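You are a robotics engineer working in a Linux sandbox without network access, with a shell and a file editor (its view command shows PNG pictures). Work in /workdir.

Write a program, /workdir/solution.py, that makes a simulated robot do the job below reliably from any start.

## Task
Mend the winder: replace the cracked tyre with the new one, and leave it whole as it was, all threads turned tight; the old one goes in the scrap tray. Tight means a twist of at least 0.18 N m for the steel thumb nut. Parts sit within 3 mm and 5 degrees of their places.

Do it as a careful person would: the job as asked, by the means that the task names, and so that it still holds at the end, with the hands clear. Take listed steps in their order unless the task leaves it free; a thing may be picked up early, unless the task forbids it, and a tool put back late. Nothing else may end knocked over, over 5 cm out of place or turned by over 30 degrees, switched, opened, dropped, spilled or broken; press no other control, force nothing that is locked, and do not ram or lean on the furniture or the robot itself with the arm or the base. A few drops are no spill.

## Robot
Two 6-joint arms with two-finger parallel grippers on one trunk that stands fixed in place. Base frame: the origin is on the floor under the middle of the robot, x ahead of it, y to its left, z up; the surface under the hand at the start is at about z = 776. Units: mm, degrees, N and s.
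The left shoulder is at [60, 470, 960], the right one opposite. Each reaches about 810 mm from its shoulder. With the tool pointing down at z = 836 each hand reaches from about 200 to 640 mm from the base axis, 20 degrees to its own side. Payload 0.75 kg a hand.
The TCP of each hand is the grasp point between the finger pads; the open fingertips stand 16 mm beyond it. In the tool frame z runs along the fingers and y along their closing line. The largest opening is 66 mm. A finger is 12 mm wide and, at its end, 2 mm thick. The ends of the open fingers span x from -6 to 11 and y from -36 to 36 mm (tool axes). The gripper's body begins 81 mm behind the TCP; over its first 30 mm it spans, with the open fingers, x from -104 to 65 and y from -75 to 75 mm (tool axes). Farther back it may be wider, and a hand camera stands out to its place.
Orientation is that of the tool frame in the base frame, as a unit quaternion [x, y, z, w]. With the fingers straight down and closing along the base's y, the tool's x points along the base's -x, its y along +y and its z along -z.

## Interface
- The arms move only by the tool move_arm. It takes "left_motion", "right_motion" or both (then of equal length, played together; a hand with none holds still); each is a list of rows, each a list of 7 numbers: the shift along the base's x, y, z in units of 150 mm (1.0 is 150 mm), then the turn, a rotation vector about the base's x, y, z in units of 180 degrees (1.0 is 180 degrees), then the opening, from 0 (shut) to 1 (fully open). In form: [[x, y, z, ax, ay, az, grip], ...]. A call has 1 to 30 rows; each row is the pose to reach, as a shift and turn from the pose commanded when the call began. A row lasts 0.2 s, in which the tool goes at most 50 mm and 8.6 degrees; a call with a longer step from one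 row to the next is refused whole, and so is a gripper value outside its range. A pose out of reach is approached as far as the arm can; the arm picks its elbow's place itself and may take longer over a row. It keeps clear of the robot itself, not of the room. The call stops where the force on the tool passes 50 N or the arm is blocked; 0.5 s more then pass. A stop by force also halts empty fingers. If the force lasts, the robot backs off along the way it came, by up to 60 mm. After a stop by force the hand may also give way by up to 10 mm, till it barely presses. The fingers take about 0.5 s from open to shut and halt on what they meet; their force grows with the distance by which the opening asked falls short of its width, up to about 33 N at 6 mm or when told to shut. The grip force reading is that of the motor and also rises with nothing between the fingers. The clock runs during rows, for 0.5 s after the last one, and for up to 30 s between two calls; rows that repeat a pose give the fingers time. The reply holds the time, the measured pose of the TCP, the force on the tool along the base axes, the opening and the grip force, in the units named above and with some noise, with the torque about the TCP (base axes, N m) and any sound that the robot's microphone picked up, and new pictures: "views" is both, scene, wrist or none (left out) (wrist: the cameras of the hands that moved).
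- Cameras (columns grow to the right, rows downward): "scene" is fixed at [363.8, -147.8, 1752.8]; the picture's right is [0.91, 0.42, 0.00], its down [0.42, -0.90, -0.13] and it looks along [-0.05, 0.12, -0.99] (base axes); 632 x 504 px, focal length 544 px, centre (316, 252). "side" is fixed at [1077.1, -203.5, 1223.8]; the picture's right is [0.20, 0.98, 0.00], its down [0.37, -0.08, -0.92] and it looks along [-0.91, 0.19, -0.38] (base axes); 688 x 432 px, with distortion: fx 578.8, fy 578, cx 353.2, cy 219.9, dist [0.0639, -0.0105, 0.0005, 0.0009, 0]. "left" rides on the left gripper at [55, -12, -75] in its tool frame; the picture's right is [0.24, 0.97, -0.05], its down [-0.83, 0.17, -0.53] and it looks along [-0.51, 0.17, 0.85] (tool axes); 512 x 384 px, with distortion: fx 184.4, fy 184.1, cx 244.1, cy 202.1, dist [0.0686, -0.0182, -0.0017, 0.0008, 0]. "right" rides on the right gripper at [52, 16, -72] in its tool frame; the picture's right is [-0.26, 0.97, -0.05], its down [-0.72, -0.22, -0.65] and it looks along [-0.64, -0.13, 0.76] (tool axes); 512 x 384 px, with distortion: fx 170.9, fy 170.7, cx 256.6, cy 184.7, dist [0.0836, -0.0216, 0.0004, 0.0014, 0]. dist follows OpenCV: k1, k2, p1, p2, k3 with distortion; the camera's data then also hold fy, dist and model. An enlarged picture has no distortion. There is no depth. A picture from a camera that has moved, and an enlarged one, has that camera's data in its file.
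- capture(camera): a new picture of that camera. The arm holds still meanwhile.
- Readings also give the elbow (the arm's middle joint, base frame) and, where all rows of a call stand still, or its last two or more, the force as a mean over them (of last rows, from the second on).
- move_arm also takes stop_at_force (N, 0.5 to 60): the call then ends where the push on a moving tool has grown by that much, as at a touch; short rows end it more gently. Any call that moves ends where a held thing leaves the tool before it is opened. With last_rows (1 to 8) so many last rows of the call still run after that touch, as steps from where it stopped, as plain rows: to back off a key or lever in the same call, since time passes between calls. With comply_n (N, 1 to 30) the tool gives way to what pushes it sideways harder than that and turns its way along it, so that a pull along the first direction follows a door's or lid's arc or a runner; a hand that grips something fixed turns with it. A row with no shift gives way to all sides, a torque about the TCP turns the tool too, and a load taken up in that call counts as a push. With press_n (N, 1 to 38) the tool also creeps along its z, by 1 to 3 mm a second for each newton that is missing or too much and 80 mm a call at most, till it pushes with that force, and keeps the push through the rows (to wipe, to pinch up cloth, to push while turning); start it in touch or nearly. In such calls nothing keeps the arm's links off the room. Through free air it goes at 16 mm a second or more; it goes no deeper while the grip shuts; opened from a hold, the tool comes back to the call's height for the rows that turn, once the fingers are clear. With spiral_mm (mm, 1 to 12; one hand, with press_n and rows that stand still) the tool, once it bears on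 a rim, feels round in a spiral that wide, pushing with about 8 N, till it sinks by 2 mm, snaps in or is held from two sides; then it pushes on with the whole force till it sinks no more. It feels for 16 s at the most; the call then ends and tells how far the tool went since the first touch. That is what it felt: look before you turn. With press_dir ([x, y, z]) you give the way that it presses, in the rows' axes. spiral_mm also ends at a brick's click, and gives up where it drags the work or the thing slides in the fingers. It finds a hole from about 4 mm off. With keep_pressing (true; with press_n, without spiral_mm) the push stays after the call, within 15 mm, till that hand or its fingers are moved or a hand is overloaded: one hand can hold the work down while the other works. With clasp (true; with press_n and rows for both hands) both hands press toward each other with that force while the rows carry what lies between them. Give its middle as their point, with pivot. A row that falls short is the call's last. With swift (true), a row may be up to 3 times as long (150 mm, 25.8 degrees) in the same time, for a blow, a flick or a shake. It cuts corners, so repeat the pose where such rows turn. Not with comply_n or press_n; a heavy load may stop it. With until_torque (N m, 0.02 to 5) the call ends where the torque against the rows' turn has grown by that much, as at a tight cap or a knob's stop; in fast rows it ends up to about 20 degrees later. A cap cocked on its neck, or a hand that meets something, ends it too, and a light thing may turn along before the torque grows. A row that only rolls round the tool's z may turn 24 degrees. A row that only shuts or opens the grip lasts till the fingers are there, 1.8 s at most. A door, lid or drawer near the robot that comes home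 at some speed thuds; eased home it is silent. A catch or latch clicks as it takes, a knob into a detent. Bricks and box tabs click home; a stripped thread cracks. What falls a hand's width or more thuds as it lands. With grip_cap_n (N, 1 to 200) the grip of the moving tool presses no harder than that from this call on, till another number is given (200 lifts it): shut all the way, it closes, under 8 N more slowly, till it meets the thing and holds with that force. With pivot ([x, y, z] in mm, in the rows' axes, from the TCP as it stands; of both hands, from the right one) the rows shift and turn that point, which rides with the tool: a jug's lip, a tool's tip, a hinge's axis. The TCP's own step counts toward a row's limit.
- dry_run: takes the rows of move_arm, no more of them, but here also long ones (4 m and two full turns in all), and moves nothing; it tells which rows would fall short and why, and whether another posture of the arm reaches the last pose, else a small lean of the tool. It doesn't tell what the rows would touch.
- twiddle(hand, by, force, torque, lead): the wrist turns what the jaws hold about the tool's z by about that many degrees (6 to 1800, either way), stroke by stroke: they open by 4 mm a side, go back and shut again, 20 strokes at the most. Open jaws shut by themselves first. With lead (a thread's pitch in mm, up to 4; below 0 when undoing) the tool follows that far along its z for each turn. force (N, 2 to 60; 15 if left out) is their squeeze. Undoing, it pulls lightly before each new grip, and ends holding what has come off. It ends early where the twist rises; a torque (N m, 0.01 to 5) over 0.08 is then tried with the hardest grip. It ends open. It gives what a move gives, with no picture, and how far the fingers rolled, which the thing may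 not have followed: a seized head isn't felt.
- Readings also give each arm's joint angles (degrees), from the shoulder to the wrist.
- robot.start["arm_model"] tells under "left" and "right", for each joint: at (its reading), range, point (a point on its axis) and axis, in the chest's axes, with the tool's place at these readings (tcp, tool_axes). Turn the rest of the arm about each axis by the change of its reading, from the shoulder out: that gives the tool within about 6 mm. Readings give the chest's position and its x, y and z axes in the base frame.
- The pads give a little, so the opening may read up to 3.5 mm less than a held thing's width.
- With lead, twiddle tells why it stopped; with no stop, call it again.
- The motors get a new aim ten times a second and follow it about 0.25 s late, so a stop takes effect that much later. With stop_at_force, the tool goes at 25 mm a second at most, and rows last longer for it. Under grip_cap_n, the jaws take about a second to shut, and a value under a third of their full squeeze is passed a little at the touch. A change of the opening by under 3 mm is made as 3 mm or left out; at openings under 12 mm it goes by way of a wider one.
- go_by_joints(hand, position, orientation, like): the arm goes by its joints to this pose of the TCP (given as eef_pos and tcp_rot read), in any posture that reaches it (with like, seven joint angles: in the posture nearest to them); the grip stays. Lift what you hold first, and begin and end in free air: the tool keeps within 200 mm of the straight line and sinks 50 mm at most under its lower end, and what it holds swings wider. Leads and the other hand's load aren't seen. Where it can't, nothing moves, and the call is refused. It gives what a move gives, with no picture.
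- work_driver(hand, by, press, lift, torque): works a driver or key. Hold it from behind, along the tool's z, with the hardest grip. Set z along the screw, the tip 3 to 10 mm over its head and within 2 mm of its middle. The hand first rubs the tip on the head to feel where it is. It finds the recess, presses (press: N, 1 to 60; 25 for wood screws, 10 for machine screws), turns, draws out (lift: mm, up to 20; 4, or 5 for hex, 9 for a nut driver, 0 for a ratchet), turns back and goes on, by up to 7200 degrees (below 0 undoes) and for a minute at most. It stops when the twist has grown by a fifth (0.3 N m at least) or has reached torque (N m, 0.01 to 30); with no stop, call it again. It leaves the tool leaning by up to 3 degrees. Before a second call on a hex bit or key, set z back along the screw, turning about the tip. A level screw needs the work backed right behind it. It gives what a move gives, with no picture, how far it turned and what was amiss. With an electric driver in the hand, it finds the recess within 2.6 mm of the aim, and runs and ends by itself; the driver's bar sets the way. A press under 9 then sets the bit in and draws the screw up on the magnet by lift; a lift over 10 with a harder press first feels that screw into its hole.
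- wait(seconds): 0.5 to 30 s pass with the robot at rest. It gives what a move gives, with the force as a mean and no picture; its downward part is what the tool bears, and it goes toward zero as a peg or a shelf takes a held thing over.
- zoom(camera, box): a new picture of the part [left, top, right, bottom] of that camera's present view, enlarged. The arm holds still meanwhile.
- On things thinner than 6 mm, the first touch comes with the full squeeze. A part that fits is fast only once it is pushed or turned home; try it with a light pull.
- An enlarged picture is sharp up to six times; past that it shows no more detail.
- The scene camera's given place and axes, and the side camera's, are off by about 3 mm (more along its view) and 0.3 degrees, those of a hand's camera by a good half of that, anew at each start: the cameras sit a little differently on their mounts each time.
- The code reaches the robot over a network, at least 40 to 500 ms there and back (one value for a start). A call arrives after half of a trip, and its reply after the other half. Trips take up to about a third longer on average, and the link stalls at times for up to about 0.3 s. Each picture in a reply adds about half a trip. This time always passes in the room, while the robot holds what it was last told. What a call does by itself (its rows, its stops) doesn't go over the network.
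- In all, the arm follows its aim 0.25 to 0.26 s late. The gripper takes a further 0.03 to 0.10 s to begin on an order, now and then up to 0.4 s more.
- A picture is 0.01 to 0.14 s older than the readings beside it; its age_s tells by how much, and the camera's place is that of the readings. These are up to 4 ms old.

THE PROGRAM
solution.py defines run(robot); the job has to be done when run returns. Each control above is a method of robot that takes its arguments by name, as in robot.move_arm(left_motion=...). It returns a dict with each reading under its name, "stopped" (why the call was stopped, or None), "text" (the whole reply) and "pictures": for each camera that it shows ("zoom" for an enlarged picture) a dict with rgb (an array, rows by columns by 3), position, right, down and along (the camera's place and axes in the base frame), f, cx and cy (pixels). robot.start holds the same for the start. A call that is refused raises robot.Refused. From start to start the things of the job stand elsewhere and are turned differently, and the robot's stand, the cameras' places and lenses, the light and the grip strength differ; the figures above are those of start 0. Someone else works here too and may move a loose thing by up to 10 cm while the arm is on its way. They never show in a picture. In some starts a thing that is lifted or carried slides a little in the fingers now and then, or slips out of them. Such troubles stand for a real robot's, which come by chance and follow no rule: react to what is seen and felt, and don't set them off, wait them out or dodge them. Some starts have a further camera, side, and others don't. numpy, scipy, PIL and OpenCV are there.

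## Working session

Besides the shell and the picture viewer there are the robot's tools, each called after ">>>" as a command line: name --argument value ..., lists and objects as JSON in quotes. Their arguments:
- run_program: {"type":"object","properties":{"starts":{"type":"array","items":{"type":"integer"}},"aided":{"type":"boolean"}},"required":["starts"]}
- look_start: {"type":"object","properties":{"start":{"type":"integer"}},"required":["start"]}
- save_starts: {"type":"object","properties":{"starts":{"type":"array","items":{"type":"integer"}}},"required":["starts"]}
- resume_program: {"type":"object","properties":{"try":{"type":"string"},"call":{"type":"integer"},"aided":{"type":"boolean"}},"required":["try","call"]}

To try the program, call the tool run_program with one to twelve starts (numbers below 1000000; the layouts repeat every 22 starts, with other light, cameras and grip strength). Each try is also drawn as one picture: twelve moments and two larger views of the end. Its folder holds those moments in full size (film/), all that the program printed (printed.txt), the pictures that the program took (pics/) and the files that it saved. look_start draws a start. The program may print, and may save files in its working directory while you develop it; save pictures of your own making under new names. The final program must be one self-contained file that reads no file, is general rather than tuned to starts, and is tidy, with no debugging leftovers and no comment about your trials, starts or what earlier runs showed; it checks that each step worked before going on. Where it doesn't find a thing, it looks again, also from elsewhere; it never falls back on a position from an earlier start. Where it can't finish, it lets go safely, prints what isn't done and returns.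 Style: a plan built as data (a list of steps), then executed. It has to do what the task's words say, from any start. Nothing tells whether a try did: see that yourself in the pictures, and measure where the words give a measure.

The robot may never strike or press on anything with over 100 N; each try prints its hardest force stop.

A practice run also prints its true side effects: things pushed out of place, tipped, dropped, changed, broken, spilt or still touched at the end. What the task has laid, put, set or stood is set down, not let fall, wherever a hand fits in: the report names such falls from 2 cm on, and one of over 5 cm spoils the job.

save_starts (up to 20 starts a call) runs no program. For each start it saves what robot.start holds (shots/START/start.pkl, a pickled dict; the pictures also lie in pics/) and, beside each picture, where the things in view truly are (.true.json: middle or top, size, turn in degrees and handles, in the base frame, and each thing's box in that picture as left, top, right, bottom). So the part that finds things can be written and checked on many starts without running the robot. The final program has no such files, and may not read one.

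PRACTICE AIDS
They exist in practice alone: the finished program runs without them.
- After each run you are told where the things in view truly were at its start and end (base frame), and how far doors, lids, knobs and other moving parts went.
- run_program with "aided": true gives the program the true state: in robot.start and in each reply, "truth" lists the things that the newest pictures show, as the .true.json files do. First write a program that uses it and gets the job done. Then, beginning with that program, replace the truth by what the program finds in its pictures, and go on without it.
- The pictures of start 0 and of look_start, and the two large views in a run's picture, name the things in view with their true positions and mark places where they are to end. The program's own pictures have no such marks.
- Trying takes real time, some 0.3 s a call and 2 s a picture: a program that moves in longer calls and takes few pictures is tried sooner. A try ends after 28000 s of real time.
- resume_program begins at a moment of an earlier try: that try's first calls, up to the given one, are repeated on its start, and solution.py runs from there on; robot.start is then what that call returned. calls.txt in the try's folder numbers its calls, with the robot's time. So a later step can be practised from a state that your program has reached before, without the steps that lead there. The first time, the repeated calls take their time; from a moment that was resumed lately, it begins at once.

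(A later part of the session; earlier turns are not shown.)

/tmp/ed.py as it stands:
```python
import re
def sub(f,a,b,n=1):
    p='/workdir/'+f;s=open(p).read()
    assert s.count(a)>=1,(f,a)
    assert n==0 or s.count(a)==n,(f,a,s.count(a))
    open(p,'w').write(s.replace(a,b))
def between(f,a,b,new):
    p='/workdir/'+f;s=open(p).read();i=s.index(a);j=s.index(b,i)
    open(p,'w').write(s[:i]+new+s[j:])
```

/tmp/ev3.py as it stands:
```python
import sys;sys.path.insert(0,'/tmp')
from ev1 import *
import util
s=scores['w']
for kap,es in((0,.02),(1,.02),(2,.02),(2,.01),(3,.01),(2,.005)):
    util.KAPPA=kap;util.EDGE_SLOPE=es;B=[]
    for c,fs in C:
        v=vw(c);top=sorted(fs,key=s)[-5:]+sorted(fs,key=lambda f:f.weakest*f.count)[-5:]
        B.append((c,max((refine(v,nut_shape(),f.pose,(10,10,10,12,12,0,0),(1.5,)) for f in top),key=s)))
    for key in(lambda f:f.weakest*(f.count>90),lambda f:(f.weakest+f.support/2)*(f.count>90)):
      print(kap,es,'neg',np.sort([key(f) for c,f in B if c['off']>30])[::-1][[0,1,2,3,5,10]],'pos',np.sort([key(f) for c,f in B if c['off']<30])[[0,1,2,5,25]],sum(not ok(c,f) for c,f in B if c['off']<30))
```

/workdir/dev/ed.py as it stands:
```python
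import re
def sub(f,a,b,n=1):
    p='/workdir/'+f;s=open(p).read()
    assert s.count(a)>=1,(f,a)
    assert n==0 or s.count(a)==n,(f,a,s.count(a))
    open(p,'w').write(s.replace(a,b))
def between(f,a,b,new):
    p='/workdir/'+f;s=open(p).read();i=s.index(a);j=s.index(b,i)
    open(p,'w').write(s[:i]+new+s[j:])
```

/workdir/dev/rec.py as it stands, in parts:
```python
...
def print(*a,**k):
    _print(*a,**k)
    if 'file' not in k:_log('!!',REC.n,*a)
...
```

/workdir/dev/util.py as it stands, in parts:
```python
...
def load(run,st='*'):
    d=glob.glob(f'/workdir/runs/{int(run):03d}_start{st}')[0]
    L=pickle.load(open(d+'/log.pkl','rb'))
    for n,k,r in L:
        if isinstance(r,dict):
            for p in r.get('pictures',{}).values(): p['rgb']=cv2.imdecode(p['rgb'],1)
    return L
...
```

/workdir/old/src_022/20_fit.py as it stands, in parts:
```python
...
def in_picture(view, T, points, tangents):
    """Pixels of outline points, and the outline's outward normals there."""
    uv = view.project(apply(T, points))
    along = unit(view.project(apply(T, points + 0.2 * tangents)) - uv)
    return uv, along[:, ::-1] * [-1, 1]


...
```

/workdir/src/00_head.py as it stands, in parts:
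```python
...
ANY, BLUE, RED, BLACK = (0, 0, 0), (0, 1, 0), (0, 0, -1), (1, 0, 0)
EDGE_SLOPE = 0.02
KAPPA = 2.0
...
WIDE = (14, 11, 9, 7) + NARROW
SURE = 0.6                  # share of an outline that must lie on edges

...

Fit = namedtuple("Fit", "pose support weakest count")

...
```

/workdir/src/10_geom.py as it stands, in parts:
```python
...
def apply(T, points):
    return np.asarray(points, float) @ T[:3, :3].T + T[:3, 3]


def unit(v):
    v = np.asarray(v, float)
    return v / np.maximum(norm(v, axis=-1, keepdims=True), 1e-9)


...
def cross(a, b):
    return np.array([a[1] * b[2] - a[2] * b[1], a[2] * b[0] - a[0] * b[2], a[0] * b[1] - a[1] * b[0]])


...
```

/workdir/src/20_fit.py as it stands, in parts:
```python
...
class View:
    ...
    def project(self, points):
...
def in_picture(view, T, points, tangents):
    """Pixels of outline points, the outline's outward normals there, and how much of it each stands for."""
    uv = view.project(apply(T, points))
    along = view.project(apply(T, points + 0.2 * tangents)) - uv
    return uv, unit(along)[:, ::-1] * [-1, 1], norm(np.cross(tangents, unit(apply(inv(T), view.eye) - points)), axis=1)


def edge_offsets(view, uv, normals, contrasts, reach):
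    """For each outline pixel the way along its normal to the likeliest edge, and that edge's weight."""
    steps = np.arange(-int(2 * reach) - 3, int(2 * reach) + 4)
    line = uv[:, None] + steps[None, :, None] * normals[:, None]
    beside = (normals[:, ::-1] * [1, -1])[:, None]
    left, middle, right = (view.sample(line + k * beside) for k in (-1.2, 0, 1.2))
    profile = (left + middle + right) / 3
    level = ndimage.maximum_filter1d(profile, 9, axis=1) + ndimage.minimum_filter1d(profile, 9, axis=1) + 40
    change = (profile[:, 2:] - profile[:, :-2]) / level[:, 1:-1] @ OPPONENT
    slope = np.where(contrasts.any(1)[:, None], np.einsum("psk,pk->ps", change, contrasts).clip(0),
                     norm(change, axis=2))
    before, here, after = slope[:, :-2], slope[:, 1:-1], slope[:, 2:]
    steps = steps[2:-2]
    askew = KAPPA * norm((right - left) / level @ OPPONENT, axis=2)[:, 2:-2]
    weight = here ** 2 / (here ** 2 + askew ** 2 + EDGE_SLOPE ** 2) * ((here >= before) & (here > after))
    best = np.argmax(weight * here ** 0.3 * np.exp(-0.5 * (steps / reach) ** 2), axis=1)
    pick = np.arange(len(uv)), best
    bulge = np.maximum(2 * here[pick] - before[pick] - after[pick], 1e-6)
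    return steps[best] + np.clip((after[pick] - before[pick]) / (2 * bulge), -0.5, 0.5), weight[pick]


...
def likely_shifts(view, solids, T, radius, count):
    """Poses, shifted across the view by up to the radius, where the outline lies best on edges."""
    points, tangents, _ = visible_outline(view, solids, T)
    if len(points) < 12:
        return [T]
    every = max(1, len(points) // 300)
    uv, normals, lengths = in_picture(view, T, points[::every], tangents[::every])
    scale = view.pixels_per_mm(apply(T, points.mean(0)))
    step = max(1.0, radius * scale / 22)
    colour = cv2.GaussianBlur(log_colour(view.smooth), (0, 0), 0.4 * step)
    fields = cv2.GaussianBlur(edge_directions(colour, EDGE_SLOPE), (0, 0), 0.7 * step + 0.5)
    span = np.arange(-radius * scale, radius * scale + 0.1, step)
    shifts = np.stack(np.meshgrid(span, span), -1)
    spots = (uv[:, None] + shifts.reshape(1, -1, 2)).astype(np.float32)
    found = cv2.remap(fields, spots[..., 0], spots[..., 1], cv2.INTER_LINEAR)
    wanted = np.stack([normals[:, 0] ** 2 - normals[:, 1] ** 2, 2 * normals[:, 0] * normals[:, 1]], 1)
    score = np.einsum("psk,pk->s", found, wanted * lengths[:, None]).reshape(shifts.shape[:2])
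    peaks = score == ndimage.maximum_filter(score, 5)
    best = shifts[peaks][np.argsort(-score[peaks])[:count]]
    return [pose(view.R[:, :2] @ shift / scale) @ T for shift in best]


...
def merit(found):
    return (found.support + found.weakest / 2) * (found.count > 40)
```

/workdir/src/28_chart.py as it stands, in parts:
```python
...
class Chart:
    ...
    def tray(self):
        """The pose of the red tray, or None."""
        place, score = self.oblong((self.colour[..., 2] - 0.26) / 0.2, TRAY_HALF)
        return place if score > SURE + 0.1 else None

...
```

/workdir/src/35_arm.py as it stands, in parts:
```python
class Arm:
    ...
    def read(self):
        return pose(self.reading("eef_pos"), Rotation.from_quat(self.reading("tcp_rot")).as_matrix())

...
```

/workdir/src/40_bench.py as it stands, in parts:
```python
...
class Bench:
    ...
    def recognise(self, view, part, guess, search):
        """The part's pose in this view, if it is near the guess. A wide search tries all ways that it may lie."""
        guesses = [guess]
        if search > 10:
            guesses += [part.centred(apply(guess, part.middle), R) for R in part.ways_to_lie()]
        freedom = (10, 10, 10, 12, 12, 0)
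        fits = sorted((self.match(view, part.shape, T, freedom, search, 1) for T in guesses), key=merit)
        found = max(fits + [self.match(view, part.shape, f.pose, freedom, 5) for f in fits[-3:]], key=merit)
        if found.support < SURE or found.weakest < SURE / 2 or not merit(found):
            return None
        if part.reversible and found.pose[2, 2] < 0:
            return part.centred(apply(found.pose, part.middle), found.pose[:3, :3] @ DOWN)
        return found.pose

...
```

```bash
cd /workdir && sed -i 's/^EDGE_SLOPE = 0.02/EDGE_SLOPE = 0.012/; /^KAPPA/d' src/00_head.py && sed -i 's/askew = KAPPA \*/askew = 1.5 */; s/edge_directions(colour, EDGE_SLOPE)/edge_directions(colour, 1.6 * EDGE_SLOPE)/' src/20_fit.py && python3 dev/refit.py && sed -i 's/^for kap,es in.*/for kap,es in((1.5,.012),):/' /tmp/ev3.py && python3 /tmp/ev3.py && python3 - <<'E'
import pickle,numpy as np
for r in pickle.load(open('/tmp/refit.pkl','rb')):
    if np.linalg.norm(r[7])>1.5 or r[2]=='sight' and r[5]<.68 or r[2]=='find_winder' and r[5]>.4:print(r[:4],np.round(r[4:7],2),r[7].round(1))
E
```

```text
('find_winder', 0) 24 old [0.4  0.4  0.41 0.65 0.91] new [0.39 0.39 0.39 0.63 0.88] weak [0.11 0.2  0.25 0.48 0.83]
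      shift med [-0.01 -0.    0.  ] sd [0.29 0.21 0.9 ] max [1.19 0.71 2.52] ang [0.01 0.01 0.01 0.03 0.18]
('calibrate_camera', 0) 44 old [0.72 0.75 0.77 0.91 0.98] new [0.67 0.74 0.77 0.89 0.96] weak [0.2 0.2 0.2 0.2 0.2]
      shift med [-0.01 -0.   -0.02] sd [0.16 0.12 0.43] max [1.08 0.78 2.5 ] ang [0. 0. 0. 0. 0.]
('sight', 0) 232 old [0.54 0.76 0.8  0.85 0.89] new [0.35 0.68 0.75 0.8  0.85] weak [0.09 0.41 0.53 0.65 0.76]
      shift med [-0. -0.  0.] sd [1.97 3.11 0.67] max [29.38 47.29 10.2 ] ang [0.   0.   0.01 0.03 0.08]
('gauge', 12.5) 254 old [0.69 0.72 0.74 0.79 0.82] new [0.49 0.57 0.59 0.62 0.66] weak [0.42 0.46 0.49 0.53 0.58]
      shift med [-0.    0.03 -0.06] sd [0.12 0.13 0.2 ] max [0.59 0.44 0.56] ang [0.01 0.04 0.06 0.21 0.42]
('inspect_load', 12.5) 129 old [0.57 0.69 0.76 0.84 0.9 ] new [0.52 0.55 0.56 0.61 0.64] weak [0.25 0.33 0.38 0.46 0.51]
      shift med [-0.44  0.09  0.41] sd [0.22 0.18 0.37] max [2.15 0.44 3.27] ang [0.06 0.09 0.22 0.49 0.93]
('inspect_load', 18) 80 old [0.67 0.68 0.71 0.75 0.81] new [0.62 0.63 0.66 0.71 0.77] weak [0.33 0.36 0.42 0.51 0.63]
      shift med [-0. -0.  0.] sd [0.06 0.03 0.15] max [0.47 0.14 1.01] ang [0.   0.01 0.01 0.05 0.28]
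('inspect_load', 23.05) 84 old [0.6  0.62 0.68 0.89 0.94] new [0.58 0.6  0.63 0.85 0.9 ] weak [0.29 0.32 0.35 0.7  0.81]
      shift med [-0.  0.  0.] sd [0.03 0.01 0.05] max [0.15 0.06 0.47] ang [0.   0.   0.01 0.03 0.07]
('gauge', 23.05) 12 old [0.69 0.69 0.7  0.72 0.79] new [0.66 0.67 0.69 0.7  0.74] weak [0.43 0.44 0.47 0.57 0.6 ]
      shift med [ 0.01 -0.    0.01] sd [0.01 0.01 0.01] max [0.02 0.02 0.03] ang [0.   0.   0.01 0.03 0.1 ]
('gauge', 18) 11 old [0.72 0.73 0.74 0.76 0.79] new [0.69 0.7  0.71 0.74 0.77] weak [0.52 0.53 0.53 0.6  0.65]
      shift med [-0.   -0.01  0.05] sd [0.02 0.02 0.06] max [0.06 0.06 0.17] ang [0.01 0.02 0.02 0.13 0.21]
1.5 0.012 neg [0.31 0.3  0.29 0.29 0.27 0.24] pos [0.36 0.39 0.4  0.43 0.48] 0
1.5 0.012 neg [0.6  0.54 0.51 0.5  0.49 0.48] pos [0.68 0.69 0.69 0.72 0.8 ] 0
('021_start21', 0, 'find_winder', 0) [0.43 0.39 0.26] [-0.2  0.7 -1.6]
('021_start21', 1, 'find_winder', 0) [0.86 0.84 0.72] [-0.  0.  0.]
('021_start21', 37, 'inspect_load', 12.5) [0.69 0.55 0.39] [-1.  -0.3  1.3]
('021_start21', 49, 'calibrate_camera', 0) [0.72 0.67 0.2 ] [-1.1 -0.8  2.5]
('021_start14', 0, 'find_winder', 0) [0.42 0.41 0.24] [ 0.1  0.2 -0.9]
('021_start14', 1, 'find_winder', 0) [0.9  0.88 0.84] [-0.  -0.  -0.2]
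('021_start14', 39, 'inspect_load', 12.5) [0.7  0.52 0.36] [-1.   0.2  1.4]
('021_start18', 0, 'find_winder', 0) [0.44 0.43 0.29] [-0.1 -0.  -0. ]
('021_start18', 1, 'find_winder', 0) [0.88 0.85 0.69] [ 0.   0.  -0.1]
('021_start18', 46, 'sight', 0) [0.74 0.66 0.41] [ 0. -0.  0.]
('021_start18', 48, 'sight', 0) [0.76 0.67 0.44] [-0. -0. -0.]
('021_start19', 0, 'find_winder', 0) [0.44 0.44 0.31] [-0.  -0.   0.1]
('021_start19', 1, 'find_winder', 0) [0.91 0.89 0.86] [ 0.  -0.1 -0.9]
('021_start16', 0, 'find_winder', 0) [0.47 0.46 0.32] [ 0.7 -0.4 -2.5]
('021_start16', 1, 'find_winder', 0) [0.86 0.82 0.71] [-0.2 -0.   0.5]
('021_start16', 102, 'inspect_load', 12.5) [0.85 0.56 0.44] [-2.2 -0.4  3.3]
('021_start15', 1, 'find_winder', 0) [0.86 0.82 0.64] [-0. -0.  0.]
('021_start15', 54, 'sight', 0) [0.67 0.6  0.51] [-0.   0.1 -0. ]
('021_start15', 56, 'sight', 0) [0.54 0.35 0.11] [-29.4 -47.3 -10.2]
('021_start15', 60, 'sight', 0) [0.67 0.59 0.42] [-0.2  0.5 -0.2]
('021_start15', 62, 'sight', 0) [0.56 0.45 0.09] [ 6.5 -3.6  0.6]
('021_start17', 0, 'find_winder', 0) [0.44 0.42 0.27] [-0.1 -0.4  2. ]
('021_start17', 1, 'find_winder', 0) [0.87 0.84 0.68] [-0. -0.  0.]
('021_start17', 64, 'sight', 0) [0.72 0.68 0.53] [-0.   0.3 -0.1]
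('021_start11', 0, 'find_winder', 0) [0.4  0.42 0.25] [ 1.2 -0.2  0. ]
('021_start11', 1, 'find_winder', 0) [0.91 0.85 0.75] [ 0. -0. -0.]
('021_start24', 0, 'find_winder', 0) [0.44 0.43 0.31] [-0. -0.  0.]
('021_start24', 1, 'find_winder', 0) [0.9  0.88 0.82] [-0.2  0.2  1.4]
('021_start10', 1, 'find_winder', 0) [0.85 0.81 0.69] [-0.2  0.2  1.5]
('021_start13', 0, 'find_winder', 0) [0.47 0.45 0.3 ] [ 0.  -0.   0.2]
('021_start13', 1, 'find_winder', 0) [0.92 0.89 0.85] [ 0.   0.  -0.3]
('021_start20', 1, 'find_winder', 0) [0.83 0.81 0.67] [-0.1  0.   0.1]
```

```bash
cd /workdir && python3 - <<'E'
exec(open('/workdir/dev/ed.py').read())
sub('src/00_head.py','SURE = 0.6 ','SURE = 0.55')
sub('src/00_head.py','"pose support weakest count"','"pose support weakest length"')
sub('src/28_chart.py','score > SURE + 0.1','score > 0.7')
sub('src/20_fit.py','''    return (found.support + found.weakest / 2) * (found.count > 40)''','''    """How much of the picture a fit explains, beyond what chance would."""
    return (found.support + found.weakest - 0.45) * found.length''')
sub('src/20_fit.py','''    along = view.project(apply(T, points + 0.2 * tangents)) - uv
    return uv, unit(along)[:, ::-1] * [-1, 1], norm(np.cross(tangents, unit(apply(inv(T), view.eye) - points)), axis=1)''','''    along = unit(view.project(apply(T, points + 0.2 * tangents)) - uv)
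    sight = unit(apply(inv(T), view.eye) - points)
    return uv, along[:, ::-1] * [-1, 1], norm(np.cross(tangents, sight), axis=1)''')
sub('src/40_bench.py','''        if found.support < SURE or found.weakest < SURE / 2 or not merit(found):''','''        if found.weakest < SURE / 2 or found.weakest + found.support / 2 < SURE:''')
E
grep -n "INJECT\|^!!\|^==" runs/022_start7/trace.txt | head -40; awk '/INJECT.*cracked/{f=1} f' runs/022_start7/trace.txt | cut -c1-210 | head -50
```

```text
1:== 0 find the winder, the tray and the new tyre call 0
14:== 1 unscrew the thumb nut call 13
169:== 2 lay the thumb nut aside call 162
170:      INJECT 164 thumb nut [('TRUE', [393.0, 83.0, 860.0], 0)] [ 0.9  0.3 70.7]
172:!! 165 lay the thumb nut aside: the thumb nut slipped out of the fingers
203:      INJECT 200 thumb nut [('TRUE', [393.0, 82.0, 860.0], 0)] [ 1.7  1.2 70.7]
205:!! 201 lay the thumb nut aside: the thumb nut slipped out of the fingers
250:== 3 lay the clamp disc aside call 245
279:      INJECT 277 clamp disc [('TRUE', [316.0, 154.0, 794.0], 180)] [-48.6 -95.    4.7]
281:!! 278 lay the clamp disc aside: the clamp disc slipped out of the fingers
302:      INJECT 299 clamp disc [('TRUE', [316.0, 154.0, 880.0], 179)] [-48.6 -95.   90.7]
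304:!! 300 lay the clamp disc aside: the clamp disc slipped out of the fingers
338:== 4 put the cracked tyre in the scrap tray call 334
376:      INJECT 371 cracked tyre [('TRUE', [394.0, 82.0, 834.0], 0)] [ 4.4  6.6 44.7]
378:!! 372 put the cracked tyre in the scrap tray: the cracked tyre slipped out of the fingers
388:!! 380 put the cracked tyre in the scrap tray: the cracked tyre is not where it was
397:!! 387 put the cracked tyre in the scrap tray: the cracked tyre is not where it was
405:!! 394 put the cracked tyre in the scrap tray: the cracked tyre is not where it was
415:!! 401 put the cracked tyre in the scrap tray: the cracked tyre is not where it was
424:!! 408 put the cracked tyre in the scrap tray: the cracked tyre is not where it was
434:!! 415 put the cracked tyre in the scrap tray: the cracked tyre is not where it was
443:!! 422 put the cracked tyre in the scrap tray: the cracked tyre is not where it was
447:== 11 take the hands clear call 422
455:!! 424 Not done: put the cracked tyre in the scrap tray; fit the new tyre; put the clamp disc back; screw the thumb nut on; keep the winder in its place; tighten the thumb nut; look the work over
      INJECT 371 cracked tyre [('TRUE', [394.0, 82.0, 834.0], 0)] [ 4.4  6.6 44.7]
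 372 set_grip r [  0.6  -3.3 107.3] tilt [11.9 19.9] j6 -0 F[ 7.8 14.1 -2.2] tw 0.02 w 23.0 sp 36 0.2
!! 372 put the cracked tyre in the scrap tray: the cracked tyre slipped out of the fingers
 375 travel miss [ 2.  -1.8  0.8  0.  -0.  -0.4] r [ -91.1 -603.5  209.9] tilt [-0. -0.] j6 -2 F[-9.3  2.6 -6.2] tw -0.07 w 23.0 sp 267
 377    fit#82 recognise 0.91 n141 moved [ 0.   1.6 -8.8] [-0.2 -1.1  0. ]
 377 recognise cracked tyre (array([400.7,  88.6, 823.5]), '1') [('TRUE', [394.0, 82.0, 834.0], 0)]
 377 best_grasp right (-40, 28) cracked tyre [11.6  0.2 28.9] tilt [-1.1  0.1] 1 [('TRUE', [394.0, 82.0, 834.0], 0)]
 379 travel miss [ 0.9  1.7 -0.3  0.3 -0.3  0.1] r [  7.5  -2.4 104.3] tilt [25.4  7.9] j6 51 F[-11.8 -24.4  -2.7] tw -0.00 w 60.0 sp 19
 380    fit#83 recognise 0.44 n140 moved [-4.7  6.8 -9.8] [8.7 6.8 0.1]
 380    fit#84 recognise 0.47 n136 moved [0.6 0.1 0.5] [-0.2  0.4 -0.1]
 380    fit#85 recognise 0.54 n139 moved [ 2.7 -0.4  7.6] [  3.6 -12.9   0.8]
 380 recognise cracked tyre None [('TRUE', [394.0, 82.0, 834.0], 0)]
!! 380 put the cracked tyre in the scrap tray: the cracked tyre is not where it was
 382 travel miss [ 0.6 -1.8 -2.   0.  -0.2 -0.3] r [ -89.7 -603.5  212.7] tilt [-0.2 -0. ] j6 -2 F[-9.6  2.6 -5.5] tw -0.06 w 60.0 sp 264
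 384    fit#86 recognise 0.91 n141 moved [ 0.   1.6 -8.9] [-0.2 -1.2  0. ]
 384 recognise cracked tyre (array([400.7,  88.6, 823.4]), '1') [('TRUE', [394.0, 82.0, 834.0], 0)]
 384 best_grasp right (-40, 28) cracked tyre [11.6  0.3 28.8] tilt [-1.2  0.1] 1 [('TRUE', [394.0, 82.0, 834.0], 0)]
 386 travel miss [ 1.2  1.2  2.3  0.1 -0.2 -0.1] r [  7.2  -1.9 101.7] tilt [25.5  8.1] j6 52 F[-10.7 -23.7  -1.5] tw -0.05 w 60.0 sp 21
 387    fit#87 recognise 0.46 n141 moved [-6.3  5.7 -7.2] [7.6 8.  0.4]
 387    fit#88 recognise 0.48 n136 moved [-1.5 -1.8 -1.8] [-0.9  1.7  0. ]
 387 recognise cracked tyre None [('TRUE', [394.0, 82.0, 834.0], 0)]
!! 387 put the cracked tyre in the scrap tray: the cracked tyre is not where it was
 389 travel miss [ 1.5 -1.5  1.1 -0.1  0.1 -0.3] r [ -90.6 -603.8  209.6] tilt [0.1 0.1] j6 -2 F[-9.   2.3 -6.9] tw -0.05 w 60.0 sp 267
 391    fit#89 recognise 0.91 n141 moved [ 0.   1.6 -8.9] [-0.2 -1.   0. ]
 391 recognise cracked tyre (array([400.7,  88.6, 823.4]), '1') [('TRUE', [394.0, 82.0, 834.0], 0)]
 391 best_grasp right (-40, 28) cracked tyre [11.6  0.2 28.9] tilt [-1.   0.1] 1 [('TRUE', [394.0, 82.0, 834.0], 0)]
 393 travel miss [ 3.4  1.7  2.2  0.2 -0.3  0.2] r [  5.   -2.4 101.8] tilt [25.4  7.9] j6 52 F[-10.3 -23.9  -1.9] tw -0.03 w 60.0 sp 21
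 394    fit#90 recognise 0.56 n138 moved [-7.   1.8  0.1] [-2.  10.6 -0.1]
 394 recognise cracked tyre None [('TRUE', [394.0, 82.0, 834.0], 0)]
!! 394 put the cracked tyre in the scrap tray: the cracked tyre is not where it was
 396 travel miss [ 1.3 -0.8  0.4  0.2  0.2 -0.1] r [ -90.4 -604.5  210.3] tilt [ 0.2 -0.2] j6 -2 F[-8.3  2.5 -5.6] tw -0.03 w 60.0 sp 267
 398    fit#91 recognise 0.91 n141 moved [ 0.   1.6 -8.9] [-0.2 -1.1  0. ]
 398 recognise cracked tyre (array([400.7,  88.5, 823.9]), '1') [('TRUE', [394.0, 82.0, 834.0], 0)]
 398 best_grasp right (-40, 28) cracked tyre [11.6  0.1 29.4] tilt [-1.1  0.2] 1 [('TRUE', [394.0, 82.0, 834.0], 0)]
 400 travel miss [ 0.3  1.5  0.5  0.3 -0.2  0.1] r [  8.1  -2.3 103.5] tilt [25.5  7.8] j6 52 F[-11.4 -24.1  -1.9] tw -0.05 w 60.0 sp 19
 401    fit#92 recognise 0.44 n140 moved [-5.1  6.4 -9.6] [8.4 6.7 0.1]
 401    fit#93 recognise 0.46 n136 moved [12.7  6.4 -3.2] [-1.4  2.5 -1.8]
 401    fit#94 recognise 0.53 n139 moved [ 2.8 -0.3  7.8] [  3.3 -13.    0.8]
 401 recognise cracked tyre None [('TRUE', [394.0, 82.0, 834.0], 0)]
!! 401 put the cracked tyre in the scrap tray: the cracked tyre is not where it was
 403 travel miss [ 0.7  0.1  1.5  0.1  0.1 -0.3] r [ -89.8 -605.4  209.2] tilt [ 0.1 -0.1] j6 -2 F[-8.4  3.1 -5.2] tw -0.08 w 60.0 sp 267
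 405    fit#95 recognise 0.91 n141 moved [ 0.   1.6 -8.9] [-0.2 -1.1  0. ]
 405 recognise cracked tyre (array([400.7,  88.6, 823.5]), '1') [('TRUE', [394.0, 82.0, 834.0], 0)]
 405 best_grasp right (-40, 28) cracked tyre [11.6  0.2 28.9] tilt [-1.2  0.1] 1 [('TRUE', [394.0, 82.0, 834.0], 0)]
 407 travel miss [ 0.5  0.6  1.3  0.2 -0.3  0.1] r [  7.9  -1.3 102.7] tilt [25.4  8. ] j6 51 F[-10.2 -23.8  -2.4] tw -0.07 w 60.0 sp 19
 408    fit#96 recognise 0.43 n140 moved [-5.3  6.1 -8.5] [8.2 6.8 0.3]
 408    fit#97 recognise 0.46 n136 moved [12.1  6.  -3.2] [-1.3  2.2 -2.3]
 408 recognise cracked tyre None [('TRUE', [394.0, 82.0, 834.0], 0)]
!! 408 put the cracked tyre in the scrap tray: the cracked tyre is not where it was
 410 travel miss [ 1.4 -1.   0.6  0.   0.2 -0.3] r [ -90.5 -604.3  210.1] tilt [ 0.2 -0. ] j6 -2 F[-8.8  2.3 -6.1] tw -0.03 w 60.0 sp 267
```

```bash
cd /workdir && grep -n "INJECT\|^!!\|^==" runs/022_start4/trace.txt | cut -c1-170| head -40; awk '/INJECT.*new tyre/{f=1} f' runs/022_start4/trace.txt | grep -v "fit#" | cut -c1-200 | head -90
```

```text
1:== 0 find the winder, the tray and the new tyre call 0
14:== 1 unscrew the thumb nut call 13
162:== 2 lay the thumb nut aside call 143
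163:      INJECT 145 thumb nut [('TRUE', [400.0, -143.0, 849.0], 0)] [-1.2 -1.5 70.7]
165:!! 146 lay the thumb nut aside: the thumb nut slipped out of the fingers
196:      INJECT 181 thumb nut [('TRUE', [278.0, -122.0, 784.0], 180)] [  -2.8 -125.2    5.7]
198:!! 182 lay the thumb nut aside: the thumb nut slipped out of the fingers
262:== 3 lay the clamp disc aside call 235
291:      INJECT 265 clamp disc [('TRUE', [494.0, -184.0, 781.0], 0)] [24.9 98.3  2.7]
293:!! 266 lay the clamp disc aside: the clamp disc slipped out of the fingers
314:      INJECT 289 clamp disc [('TRUE', [506.0, -187.0, 781.0], 0)] [ 26.  110.6   2.7]
316:!! 290 lay the clamp disc aside: the clamp disc slipped out of the fingers
352:== 4 put the cracked tyre in the scrap tray call 325
381:      INJECT 354 cracked tyre [('TRUE', [373.0, -256.0, 782.0], 180)] [114.   -9.6   3.7]
383:!! 355 put the cracked tyre in the scrap tray: the cracked tyre slipped out of the fingers
418:== 5 fit the new tyre call 388
436:      INJECT 407 new tyre [('TRUE', [392.0, -3.0, 782.0], 0)] [-138.8  -30.3    3.7]
438:!! 408 fit the new tyre: the new tyre slipped out of the fingers
451:!! 420 fit the new tyre: the new tyre is not where it was
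486:      INJECT 450 new tyre [('TRUE', [400.0, -144.0, 822.0], 0)] [ 1.3  0.9 43.7]
488:!! 451 fit the new tyre: the new tyre slipped out of the fingers
556:!! 515 fit the new tyre: the new tyre doesn't sit right
571:!! 527 fit the new tyre: the new tyre is not where it was
586:!! 539 fit the new tyre: the new tyre is not where it was
601:!! 551 fit the new tyre: the new tyre is not where it was
616:!! 563 fit the new tyre: the new tyre is not where it was
620:== 11 take the hands clear call 563
629:!! 566 Not done: fit the new tyre; put the clamp disc back; screw the thumb nut on; keep the winder in its place; tighten the thumb nut; look the work over
      INJECT 407 new tyre [('TRUE', [392.0, -3.0, 782.0], 0)] [-138.8  -30.3    3.7]
 408 set_grip r [ -4.4 118.9 105.7] tilt [21.  12.6] j6 34 F[-0.9 -3.1  0. ] tw -0.03 w 23.0 sp 113 0.0
!! 408 fit the new tyre: the new tyre slipped out of the fingers
 411 travel miss [ 0.8 -3.8  1.2 -0.2 -0.3 -0.3] r [-101.1 -368.2  220.5] tilt [-0.3  0.2] j6 1 F[-8.   2.  -4.8] tw -0.04 w 23.0 sp 262
 413 recognise new tyre (array([396.3,  -0.5, 772.1]), '1') [('TRUE', [392.0, -3.0, 782.0], 0)]
 413 best_grasp right (8, 0) new tyre [ -4.  144.3 -11.5] tilt [-0.   0.6] 1 [('TRUE', [392.0, -3.0, 782.0], 0)]
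 415 travel miss [-1.7  0.   0.9  0.1  0.1  0.3] r [ -0.8 147.4 103.1] tilt [ 0.3 -0.3] j6 -8 F[-14.5 -22.3  -1.7] tw -0.07 w 61.0 sp 8
 416 recognise new tyre (array([392.4,  -4. , 781.8]), '0') [('TRUE', [392.0, -3.0, 782.0], 0)]
 417 best_grasp right (16, 0) new tyre [ -7.9 140.9  -1.8] tilt [0.1 0. ] 0 [('TRUE', [392.0, -3.0, 782.0], 0)]
 418 travel miss [-1.4 -0.4 -2.8 -0.3  0.4  0.2] r [ -5.3 144.5 106.8] tilt [0.3 0.3] j6 -16 F[18.5 25.6  0.7] tw -0.05 w 61.0 sp 14
 419 travel miss [-0.2  0.2 -1.4  0.   0.1 -0.1] r [ -6.5 143.9  38.1] tilt [ 0.1 -0. ] j6 -16 F[1.9 2.8 4.3] tw -0.04 w 61.0 sp 24
 420 recognise new tyre None [('TRUE', [470.0, -2.0, 782.0], 0)]
!! 420 fit the new tyre: the new tyre is not where it was
 421 travel miss [-0.1  0.2 -1.3 -0.2  0.   0.2] r [ -6.4 143.7 105.3] tilt [0.1 0.1] j6 -16 F[-0.2  0.1 -6. ] tw -0.04 w 61.0 sp 15
 423 travel miss [ 0.5 -0.5 -0.2  0.1  0.1 -0.4] r [-100.8 -371.5  221.9] tilt [ 0.1 -0.1] j6 1 F[ 0.8  1.4 -8. ] tw -0.01 w 61.0 sp 262
 425 recognise new tyre (array([474.7,  -0.3, 772.9]), '1') [('TRUE', [470.0, -2.0, 782.0], 0)]
 425 best_grasp left (0, 36) new tyre [ 74.4 144.5 -10.7] tilt [0.2 0.5] 1 [('TRUE', [470.0, -2.0, 782.0], 0)]
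 427 travel miss [  7.3 -10.2   2.9  28.4  15.6  -0.1] l [ -7.3  10.2 137.1] tilt [ 14.8 -26.9] j6 0 F[-13.8  25.7  -3.6] tw -0.00 w 66.1 sp 9
 428 set_grip l [ -8.3   8.7 137.5] tilt [ 14.6 -27.2] j6 -0 F[-15.3  26.7  -2.7] tw -0.05 w 61.9 sp 9 0.0
 430 set_grip l [ -7.5   8.6 138.2] tilt [ 14.7 -27.1] j6 -0 F[-15.   27.1  -3.6] tw -0.00 w 36.1 sp 8 0.0
 431 calibrate_camera mount [ 45.1 -14.1 -74.4]
 432 sight err [ 0.   0.   0.9 -0.9 -0.1 -0. ] W [ 399.6 -142.4  778.3] -100.2
 432 calibrate table 778.3 size 1.040 mount [ 45.1 -14.1 -74.4]
 433 travel miss [ 0.9  1.8 -5.1  0.3  0.3 -0. ] l [ 70.6 144.6 109.1] tilt [ 22.2 -25.8] j6 1 F[ 14.3 -16.   -3.8] tw -0.00 w 61.0 sp 94
 434 recognise new tyre (array([469.5,  -0.4, 782. ]), '1') [('TRUE', [470.0, -2.0, 782.0], 0)]
 435 best_grasp left (0, 36) new tyre [ 69.9 142.1  -1.6] tilt [ 0.6 -0.9] 1 [('TRUE', [470.0, -2.0, 782.0], 0)]
 436 travel miss [ 1.2  0.7 -5.5  0.5  0.1 -0.1] l [ 65.1 145.4 109.5] tilt [ 22.3 -25.7] j6 2 F[ 13.1 -15.1  -2.8] tw -0.11 w 61.0 sp 98
 437 travel miss [ 2.5 -0.7 -2.9  0.6  0.6 -0.1] l [ 63.8 146.8  41.8] tilt [ 22.7 -25.7] j6 3 F[ 2.9 -3.7  4.4] tw -0.01 w 61.0 sp 109
 438 recognise new tyre (array([469.7,  -1.1, 782.4]), '1') [('TRUE', [470.0, -2.0, 782.0], 0)]
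 440 settle 2 calls miss [-0.1 -0.3  0.6 -0.3  0.1  0.2] l [ 66.5 145.8  32.8] tilt [ 22.2 -25.2] j6 2 F[-4.7  5.6 -1.7] tw 0.01 w 61.0 sp 104
 441 recognise new tyre (array([469.7,  -1.3, 782.6]), '1') [('TRUE', [470.0, -2.0, 782.0], 0)]
 442 travel miss [-0.2  0.6 -1.3  0.2 -0.   0.1] l [ 66.6 144.7  21.3] tilt [ 22.1 -25.6] j6 2 F[ 1.5 -2.1  4.5] tw -0.09 w 61.0 sp 104
 443 settle 1 calls miss [ 0.7  0.1  0.  -0.1 -0.2 -0. ] l [ 65.7 145.2  18. ] tilt [ 22.1 -25.3] j6 2 F[-2.9  2.8  4.8] tw -0.08 w 61.0 sp 104
 444 set_grip l [ 67.4 145.8  17.9] tilt [ 22.3 -25.2] j6 3 F[-5.8  7.7  2.8] tw 0.04 w 46.2 sp 104 33.3
 445 travel miss [ 1.2 -1.3  0.5  0.  -0.3 -0. ] l [ 66.2 147.1 103.5] tilt [ 22.1 -25.3] j6 2 F[-2.1  1.3 -7.1] tw -0.10 w 46.2 sp 98
 446 travel miss [ 3.  -2.7  3.1 -0.2 -0.1  0.1] l [ -4.7   8.  100.9] tilt [ 16.5 -29.8] j6 0 F[-13.   23.   -0.5] tw 0.04 w 46.2 sp 28
 447 sight err [ 0.   0.   0.7 -1.  -0.2 -0. ] W [ 399.4 -142.6  778.3] -100.1
 448 inspect_load in hand [ 6.5  0.1 18.1] [-34.  -0.] [-1.7  3.3 82.4] tilt [-0.   0.2]
      INJECT 450 new tyre [('TRUE', [400.0, -144.0, 822.0], 0)] [ 1.3  0.9 43.7]
 451 set_grip l [-3.6  6.5 92.3] tilt [ 16.3 -29.4] j6 1 F[ 1.6 -2.7  0.6] tw 0.01 w 23.0 sp 25 0.1
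!! 451 fit the new tyre: the new tyre slipped out of the fingers
 453 travel miss [ 0.5  0.3 -1.4  0.2 -0.2 -0. ] l [ -4.1   6.2 105.4] tilt [ 16.1 -29.5] j6 0 F[ 4.2 -9.4 -5.9] tw 0.02 w 23.0 sp 23
 455 travel miss [ 0.4  1.5  1.3  0.1 -0.   0.3] l [-99.8 658.3 220.4] tilt [-0.  -0.1] j6 1 F[-8.4 -1.9 -5.5] tw -0.00 w 23.0 sp 265
 457 recognise new tyre (array([ 403.4, -143.3,  814.1]), '19') [('TRUE', [400.0, -144.0, 822.0], 0)]
 457 best_grasp right (-104, 20) new tyre [ 5.  -2.1 30.8] tilt [-10.5  15.6] 19 [('TRUE', [400.0, -144.0, 822.0], 0)]
 459 travel miss [ 0.3  1.2  1.  -0.3 -0.3  0.2] r [  3.1  -1.4 103. ] tilt [ 10.6 -16.1] j6 118 F[ -8.5 -12.3  -0.8] tw 0.00 w 61.0 sp 101
 460 recognise new tyre (array([ 402.4, -145.4,  823.2]), '1') [('TRUE', [400.0, -144.0, 822.0], 0)]
 460 best_grasp right (80, 0) new tyre [ 3.  -2.7 39.6] tilt [-0.  -0.9] 1 [('TRUE', [400.0, -144.0, 822.0], 0)]
 462 travel miss [-0.5 -1.3 -1.9 -0.3  0.2  0.3] r [  1.5   1.3 105.9] tilt [0.7 0.6] j6 -78 F[11.2 12.1 -2. ] tw -0.03 w 61.0 sp 116
 463 travel miss [ 0.1 -0.6 -0.4  0.1  0.  -0.2] r [ 0.9  0.6 78.6] tilt [0.5 0.2] j6 -79 F[0.9 2.3 5. ] tw 0.00 w 61.0 sp 122
 464 recognise new tyre (array([ 400.2, -145.1,  821.9]), '3') [('TRUE', [400.0, -144.0, 822.0], 0)]
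 466 settle 2 calls miss [-0.4 -0.4 -1.2 -0.2  0.1 -0.2] r [-0.5  1.  72.2] tilt [-0.7 -0.4] j6 -79 F[-5.2 -4.5 -2.3] tw -0.05 w 61.0 sp 120
 467 recognise new tyre (array([ 400.3, -145. ,  821.9]), '2') [('TRUE', [400.0, -144.0, 822.0], 0)]
 468 travel miss [-0.7 -0.3 -0.7  0.1  0.   0.1] r [-0.1  0.9 58.1] tilt [-1.  -0.8] j6 -79 F[2.2 2.  5.6] tw 0.01 w 61.0 sp 120
 469 settle 1 calls miss [-0.3 -0.5 -1.1 -0.1  0.   0.1] r [-0.5  1.1 56.5] tilt [-0.9 -0.5] j6 -79 F[ 1.6  1.6 -0.4] tw -0.07 w 61.0 sp 121
 470 set_grip r [-0.5  1.1 56.5] tilt [-0.9 -0.5] j6 -79 F[6.1 6.  0.9] tw -0.04 w 46.2 sp 121 33.2
 474 creep 4 calls left 0.1 r [-1.3  0.7 59.9] tilt [-1.1 -0.7] j6 -79 F[ 0.   0.1 -8.1] tw -0.06 w 46.2 sp 121
 475 sight err [ 0.   0.  -0.3  1.  -1.   0. ] W [ 400.4 -144.8  778.3] -99.0
 476 inspect_load in hand [ 4.  -0.1 18.4] [-0.5  0.4] [-0.3 -0.6 41.1] tilt [0.6 0.8]
 478 creep 2 calls left -0.1 r [-2.3  2.7 64.1] tilt [-1.4 -0.7] j6 -79 F[-0.4  0.1 -7.3] tw -0.07 w 46.2 sp 119
 479 sight err [ 0.   0.  -0.4  1.1 -1.1  0. ] W [ 400.5 -144.9  778.3] -99.0
 480 inspect_load in hand [ 3.9 -0.2 18.4] [-0.1  0.8] [-0.5 -0.6 45.6] tilt [0.6 0.2]
 483 creep 3 calls left -1.9 r [-2.6  2.7 71.1] tilt [-1.2 -0.6] j6 -79 F[ 0.7  1.9 -6.9] tw -0.04 w 46.2 sp 119
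 484 travel miss [-0.1  0.2  0.4  0.  -0.2 -0. ] r [ -2.5   2.5 103.6] tilt [-1.4 -0.6] j6 -79 F[ 0.6 -1.  -7.7] tw -0.01 w 46.2 sp 111
 485 travel miss [-0.6  0.4 -1.3 -0.1  0.1 -0.2] r [ -1.    3.1 105.3] tilt [-0.7 -0.2] j6 -71 F[10.2 10.9 -2.3] tw 0.04 w 46.2 sp 112
 486 sight err [ 0.   0.  -0.4  1.  -1.   0. ] W [ 400.3 -145.   778.3] -99.3
 487 inspect_load in hand [ 4.  -0.1 18.4] [-0.2  0.8] [ 0.8 -0.4 86.9] tilt [-0.   0.1]
 488 travel miss [ 0.2  0.7 -0.1  0.1  0.   0.2] r [-1.7  2.9 94.3] tilt [-0.8 -0.2] j6 -71 F[2.2 1.7 4.2] tw 0.04 w 46.2 sp 115
 488 settle 0 calls miss [ 0.2  0.7 -0.1  0.1  0.   0.2] r [-1.7  2.9 94.3] tilt [-0.8 -0.2] j6 -71 F[2.2 1.7 4.2] tw 0.04 w 46.2 sp 115
 489 sight err [ 0.   0.  -0.7  1.1 -1.1  0. ] W [ 400.2 -144.9  778.3] -99.2
 490 travel miss [-0.9 -0.5  0.2  0.1  0.  -0.2] r [-0.7  4.  74.4] tilt [-0.8 -0.2] j6 -71 F[3.1 2.1 4.8] tw -0.00 w 46.2 sp 118
 490 settle 0 calls miss [-0.9 -0.5  0.2  0.1  0.  -0.2] r [-0.7  4.  74.4] tilt [-0.8 -0.2] j6 -71 F[3.1 2.1 4.8] tw -0.00 w 46.2 sp 118
 491 sight err [ 0.   0.  -0.5  1.1 -1.1  0. ] W [ 400.3 -144.9  778.3] -99.0
 492 sight err [ 0.   0.  -0.6  1.1 -1.1  0. ] W [ 400.3 -144.9  778.3] -99.0
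 493 inspect_load in hand [ 4.  -0.1 18.4] [-0.3  0.7] [ 0.8  0.5 56.1] tilt [0.  0.1]
 494 settle 1 calls miss [-0.1 -0.4 -1.1 -0.4  0.3  0.1] r [-1.5  3.9 70.5] tilt [-0.4  0.4] j6 -71 F[5.1 6.4 0.9] tw 0.04 w 46.2 sp 121
 495 sight err [ 0.   0.  -0.8  1.1 -1.   0. ] W [ 400.1 -144.9  778.3] -99.1
 496 inspect_load in hand [ 4.  -0.1 18.4] [-0.3  0.7] [ 0.4  0.5 51.9] tilt [-0.2 -0.3]
 498 settle 2 calls miss [ 0.1 -0.1  0.4 -0.4  0.3 -0.1] r [-1.7  3.6 68.4] tilt [-0.4  0.4] j6 -71 F[ 6.7  6.7 -0.4] tw -0.03 w 46.2 sp 123
 508 creep 10 calls left 2.7 r [-2.1  3.9 55.7] tilt [-0.5  0.5] j6 -71 F[-5.8 -5.7 13.6] tw -0.08 w 46.2 sp 125
 509 sight err [ 0.   0.  -0.5  1.  -1.1  0. ] W [ 400.3 -144.7  778.3] -99.0
 510 inspect_load in hand [ 4.  -0.1 18.3] [-1.   0.3] [-0.6  0.3 37.8] tilt [-0.4  0.4]
 511 bear 0 r [-2.3  3.6 56.1] tilt [-0.4  0.5] j6 -71 F[-3.5 -2.6 -0.5] tw -0.01 w 46.2 sp 125
 512 set_grip r [-2.4  3.3 56.1] tilt [-0.3  0.4] j6 -71 F[-4.2 -4.1 -0.8] tw -0.04 w 61.3 sp 125 0.0
 513 travel miss [-0.6 -0.4 -0.4 -0.1  0.1  0. ] r [-1.8  3.7 73. ] tilt [-0.2  0.5] j6 -71 F[-0.9 -0.7 -7.1] tw -0.02 w 61.3 sp 122
 514 sight err [ 0.   0.  -0.4  1.1 -1.2  0. ] W [ 400.5 -144.8  778.3] -99.0
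 515 gauge [-0.4  0.5 36.6] tilt [0.1 0.5] level 35.21
!! 515 fit the new tyre: the new tyre doesn't sit right
 516 travel miss [-0.1  0.2 -0.7 -0.1 -0.1  0.2] r [ -1.9   3.6 104.7] tilt [-0.4  0.7] j6 -71 F[-1.3 -0.2 -7.5] tw -0.04 w 61.3 sp 115
 518 travel miss [-0.7 -1.7 -0.4  0.2  0.1 -0.4] r [ -99.8 -370.3  222.1] tilt [ 0.1 -0.2] j6 1 F[ 1.5  0.  -8. ] tw -0.04 w 61.3 sp 260
```

```bash
cd /workdir && for r in runs/018* runs/021* runs/022*; do grep " gauge \[" $r/trace.txt | awk '$NF<42{printf "%s ", $NF}'; done; echo; for r in runs/018* runs/021* runs/022*; do grep " gauge \[" $r/trace.txt | awk '$NF>42&&$NF<52{printf "%s ", $NF}'; done; echo; awk '$1>=514 && $1<=540 || /STOP/' runs/022_start4/trace.txt | cut -c1-190
```

```text
36.65 36.54 36.27 36.12 36.60 36.01 36.51 36.05 36.56 36.85 36.37 36.78 36.09 36.26 36.57 36.64 36.32 36.83 36.69 37.13 36.93 37.06 36.51 36.69 37.67 36.47 35.21 
47.97 47.67 47.82 47.65 47.84 48.19 47.64 48.04 48.11 47.95 48.03 47.90 48.07 47.27 47.46 47.91 47.57 47.98 47.70 48.27 47.79 47.97 47.02 48.13 47.92 
      STOP stopped (right hand): the force on the tool passed its limit at 52 N (the readings are from after the stop); the commanded pose is now the measured one
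      STOP stopped (right hand): the force on the tool passed its limit at 54 N (the readings are from after the stop); the commanded pose is now the measured one
 514    fit#138 sight 0.84 n263 moved [ 0.2  0.3 -0. ] [-0.1 -0.  -0. ]
 514 sight err [ 0.   0.  -0.4  1.1 -1.2  0. ] W [ 400.5 -144.8  778.3] -99.0
 515    fit#139 gauge 0.75 n136 moved [-0.4 -0.5 -2.1] [-0.5  0.1 -0. ]
 515 gauge [-0.4  0.5 36.6] tilt [0.1 0.5] level 35.21
 516 travel miss [-0.1  0.2 -0.7 -0.1 -0.1  0.2] r [ -1.9   3.6 104.7] tilt [-0.4  0.7] j6 -71 F[-1.3 -0.2 -7.5] tw -0.04 w 61.3 sp 115
 518 travel miss [-0.7 -1.7 -0.4  0.2  0.1 -0.4] r [ -99.8 -370.3  222.1] tilt [ 0.1 -0.2] j6 1 F[ 1.5  0.  -8. ] tw -0.04 w 61.3 sp 260
 520    fit#140 recognise 0.82 n141 moved [ 1.5  0.3 -9.5] [-2.9  5.1 -0. ]
 520 recognise new tyre (array([ 402.9, -142.8,  813.4]), '6') [('TRUE', [399.0, -144.0, 822.0], 0)]
 520 best_grasp right (0, -8) new tyre [ 2.   1.7 29.9] tilt [5.3 3.5] 6 [('TRUE', [399.0, -144.0, 822.0], 0)]
 522 travel miss [-0.   2.4  0.5  0.1 -0.2  0.2] r [  6.3   3.  103.5] tilt [-6.7 -4.7] j6 -0 F[-11.4 -11.2  -0.7] tw -0.05 w 61.3 sp 82
 523    fit#141 recognise 0.77 n141 moved [-3.  -2.5  7.7] [ 1.7 -0.8 -0.1]
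 523    fit#142 recognise 0.83 n135 moved [ 0.6 -1.1  8.2] [-8.8  6.3 -2.5]
 523 recognise new tyre (array([ 400.3, -145.2,  821. ]), '20') [('TRUE', [399.0, -144.0, 822.0], 0)]
 524 best_grasp right (-16, 8) new tyre [ 1.6  0.1 37.8] tilt [-19.3  -5. ] 20 [('TRUE', [399.0, -144.0, 822.0], 0)]
 525 travel miss [ 0.  -0.8 -2.5 -0.3  0.1 -0.2] r [  1.    2.  106.5] tilt [9.2 0.1] j6 24 F[10.4 10.7 -0.8] tw -0.02 w 61.3 sp 135
 526 travel miss [-0.5 -0.4  0.7 -0.1  0.1  0.1] r [ 1.5  1.6 83.1] tilt [ 9.2 -0.2] j6 25 F[2.4 1.9 4.5] tw -0.04 w 61.3 sp 140
 527    fit#143 recognise 0.49 n135 moved [ 0.5  0.5 -0.5] [-3.3  0.3 -1.3]
 527 recognise new tyre None [('TRUE', [399.0, -144.0, 822.0], 0)]
 528 travel miss [-1.  -0.5  0.6 -0.1  0.2  0.2] r [  2.5   2.1 103.4] tilt [ 9.4 -0.1] j6 25 F[ 0.7  0.2 -6.6] tw -0.01 w 61.3 sp 135
 530 travel miss [ 1.2 -1.1 -0.3  0.1  0.2 -0.3] r [-101.7 -370.9  222. ] tilt [ 0.2 -0.1] j6 1 F[ 1.5  0.4 -7.2] tw -0.05 w 61.3 sp 262
 532    fit#144 recognise 0.81 n141 moved [ 1.5  0.3 -9.5] [-2.8  5.1 -0. ]
 532 recognise new tyre (array([ 403.1, -142.7,  812.6]), '6') [('TRUE', [399.0, -144.0, 822.0], 0)]
 532 best_grasp right (0, -8) new tyre [ 2.1  1.8 29. ] tilt [5.5 3.1] 6 [('TRUE', [399.0, -144.0, 822.0], 0)]
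 534 travel miss [ 0.9  2.4  0.2 -0.1  0.   0.1] r [  5.6   3.  103.8] tilt [-6.8 -4.3] j6 -0 F[-12.3 -11.2  -1.6] tw -0.04 w 61.3 sp 84
 535    fit#145 recognise 0.78 n141 moved [-3.3 -2.   8.3] [ 0.9 -1.6  0. ]
 535    fit#146 recognise 0.83 n135 moved [ 0.5 -0.3  8.7] [-8.3  6.  -2.3]
 535 recognise new tyre (array([ 400.1, -144.6,  820.9]), '21') [('TRUE', [399.0, -144.0, 822.0], 0)]
 536 best_grasp right (-16, 8) new tyre [ 1.4  0.7 37.7] tilt [-19.8  -6. ] 21 [('TRUE', [399.0, -144.0, 822.0], 0)]
 537 travel miss [-0.5 -0.4 -2.1 -0.  -0.1  0.1] r [  1.3   2.1 106.1] tilt [8.7 0.3] j6 24 F[10.4 10.6 -1.8] tw -0.04 w 61.3 sp 135
 538 travel miss [-0.3 -0.4 -0.7 -0.  -0.1 -0.2] r [ 1.1  2.1 84.7] tilt [8.7 0.3] j6 24 F[1.2 2.7 4.9] tw 0.01 w 61.3 sp 140
 539    fit#147 recognise 0.50 n135 moved [ 0.5 -0.1 -0.7] [-3.6  1.  -1.4]
 539 recognise new tyre None [('TRUE', [399.0, -144.0, 822.0], 0)]
 540 travel miss [ 0.   0.2 -0.8 -0.2  0.2  0.3] r [  1.1   1.9 104.8] tilt [8.9 0.5] j6 24 F[ 0.8 -0.2 -7.3] tw -0.07 w 61.3 sp 136
```

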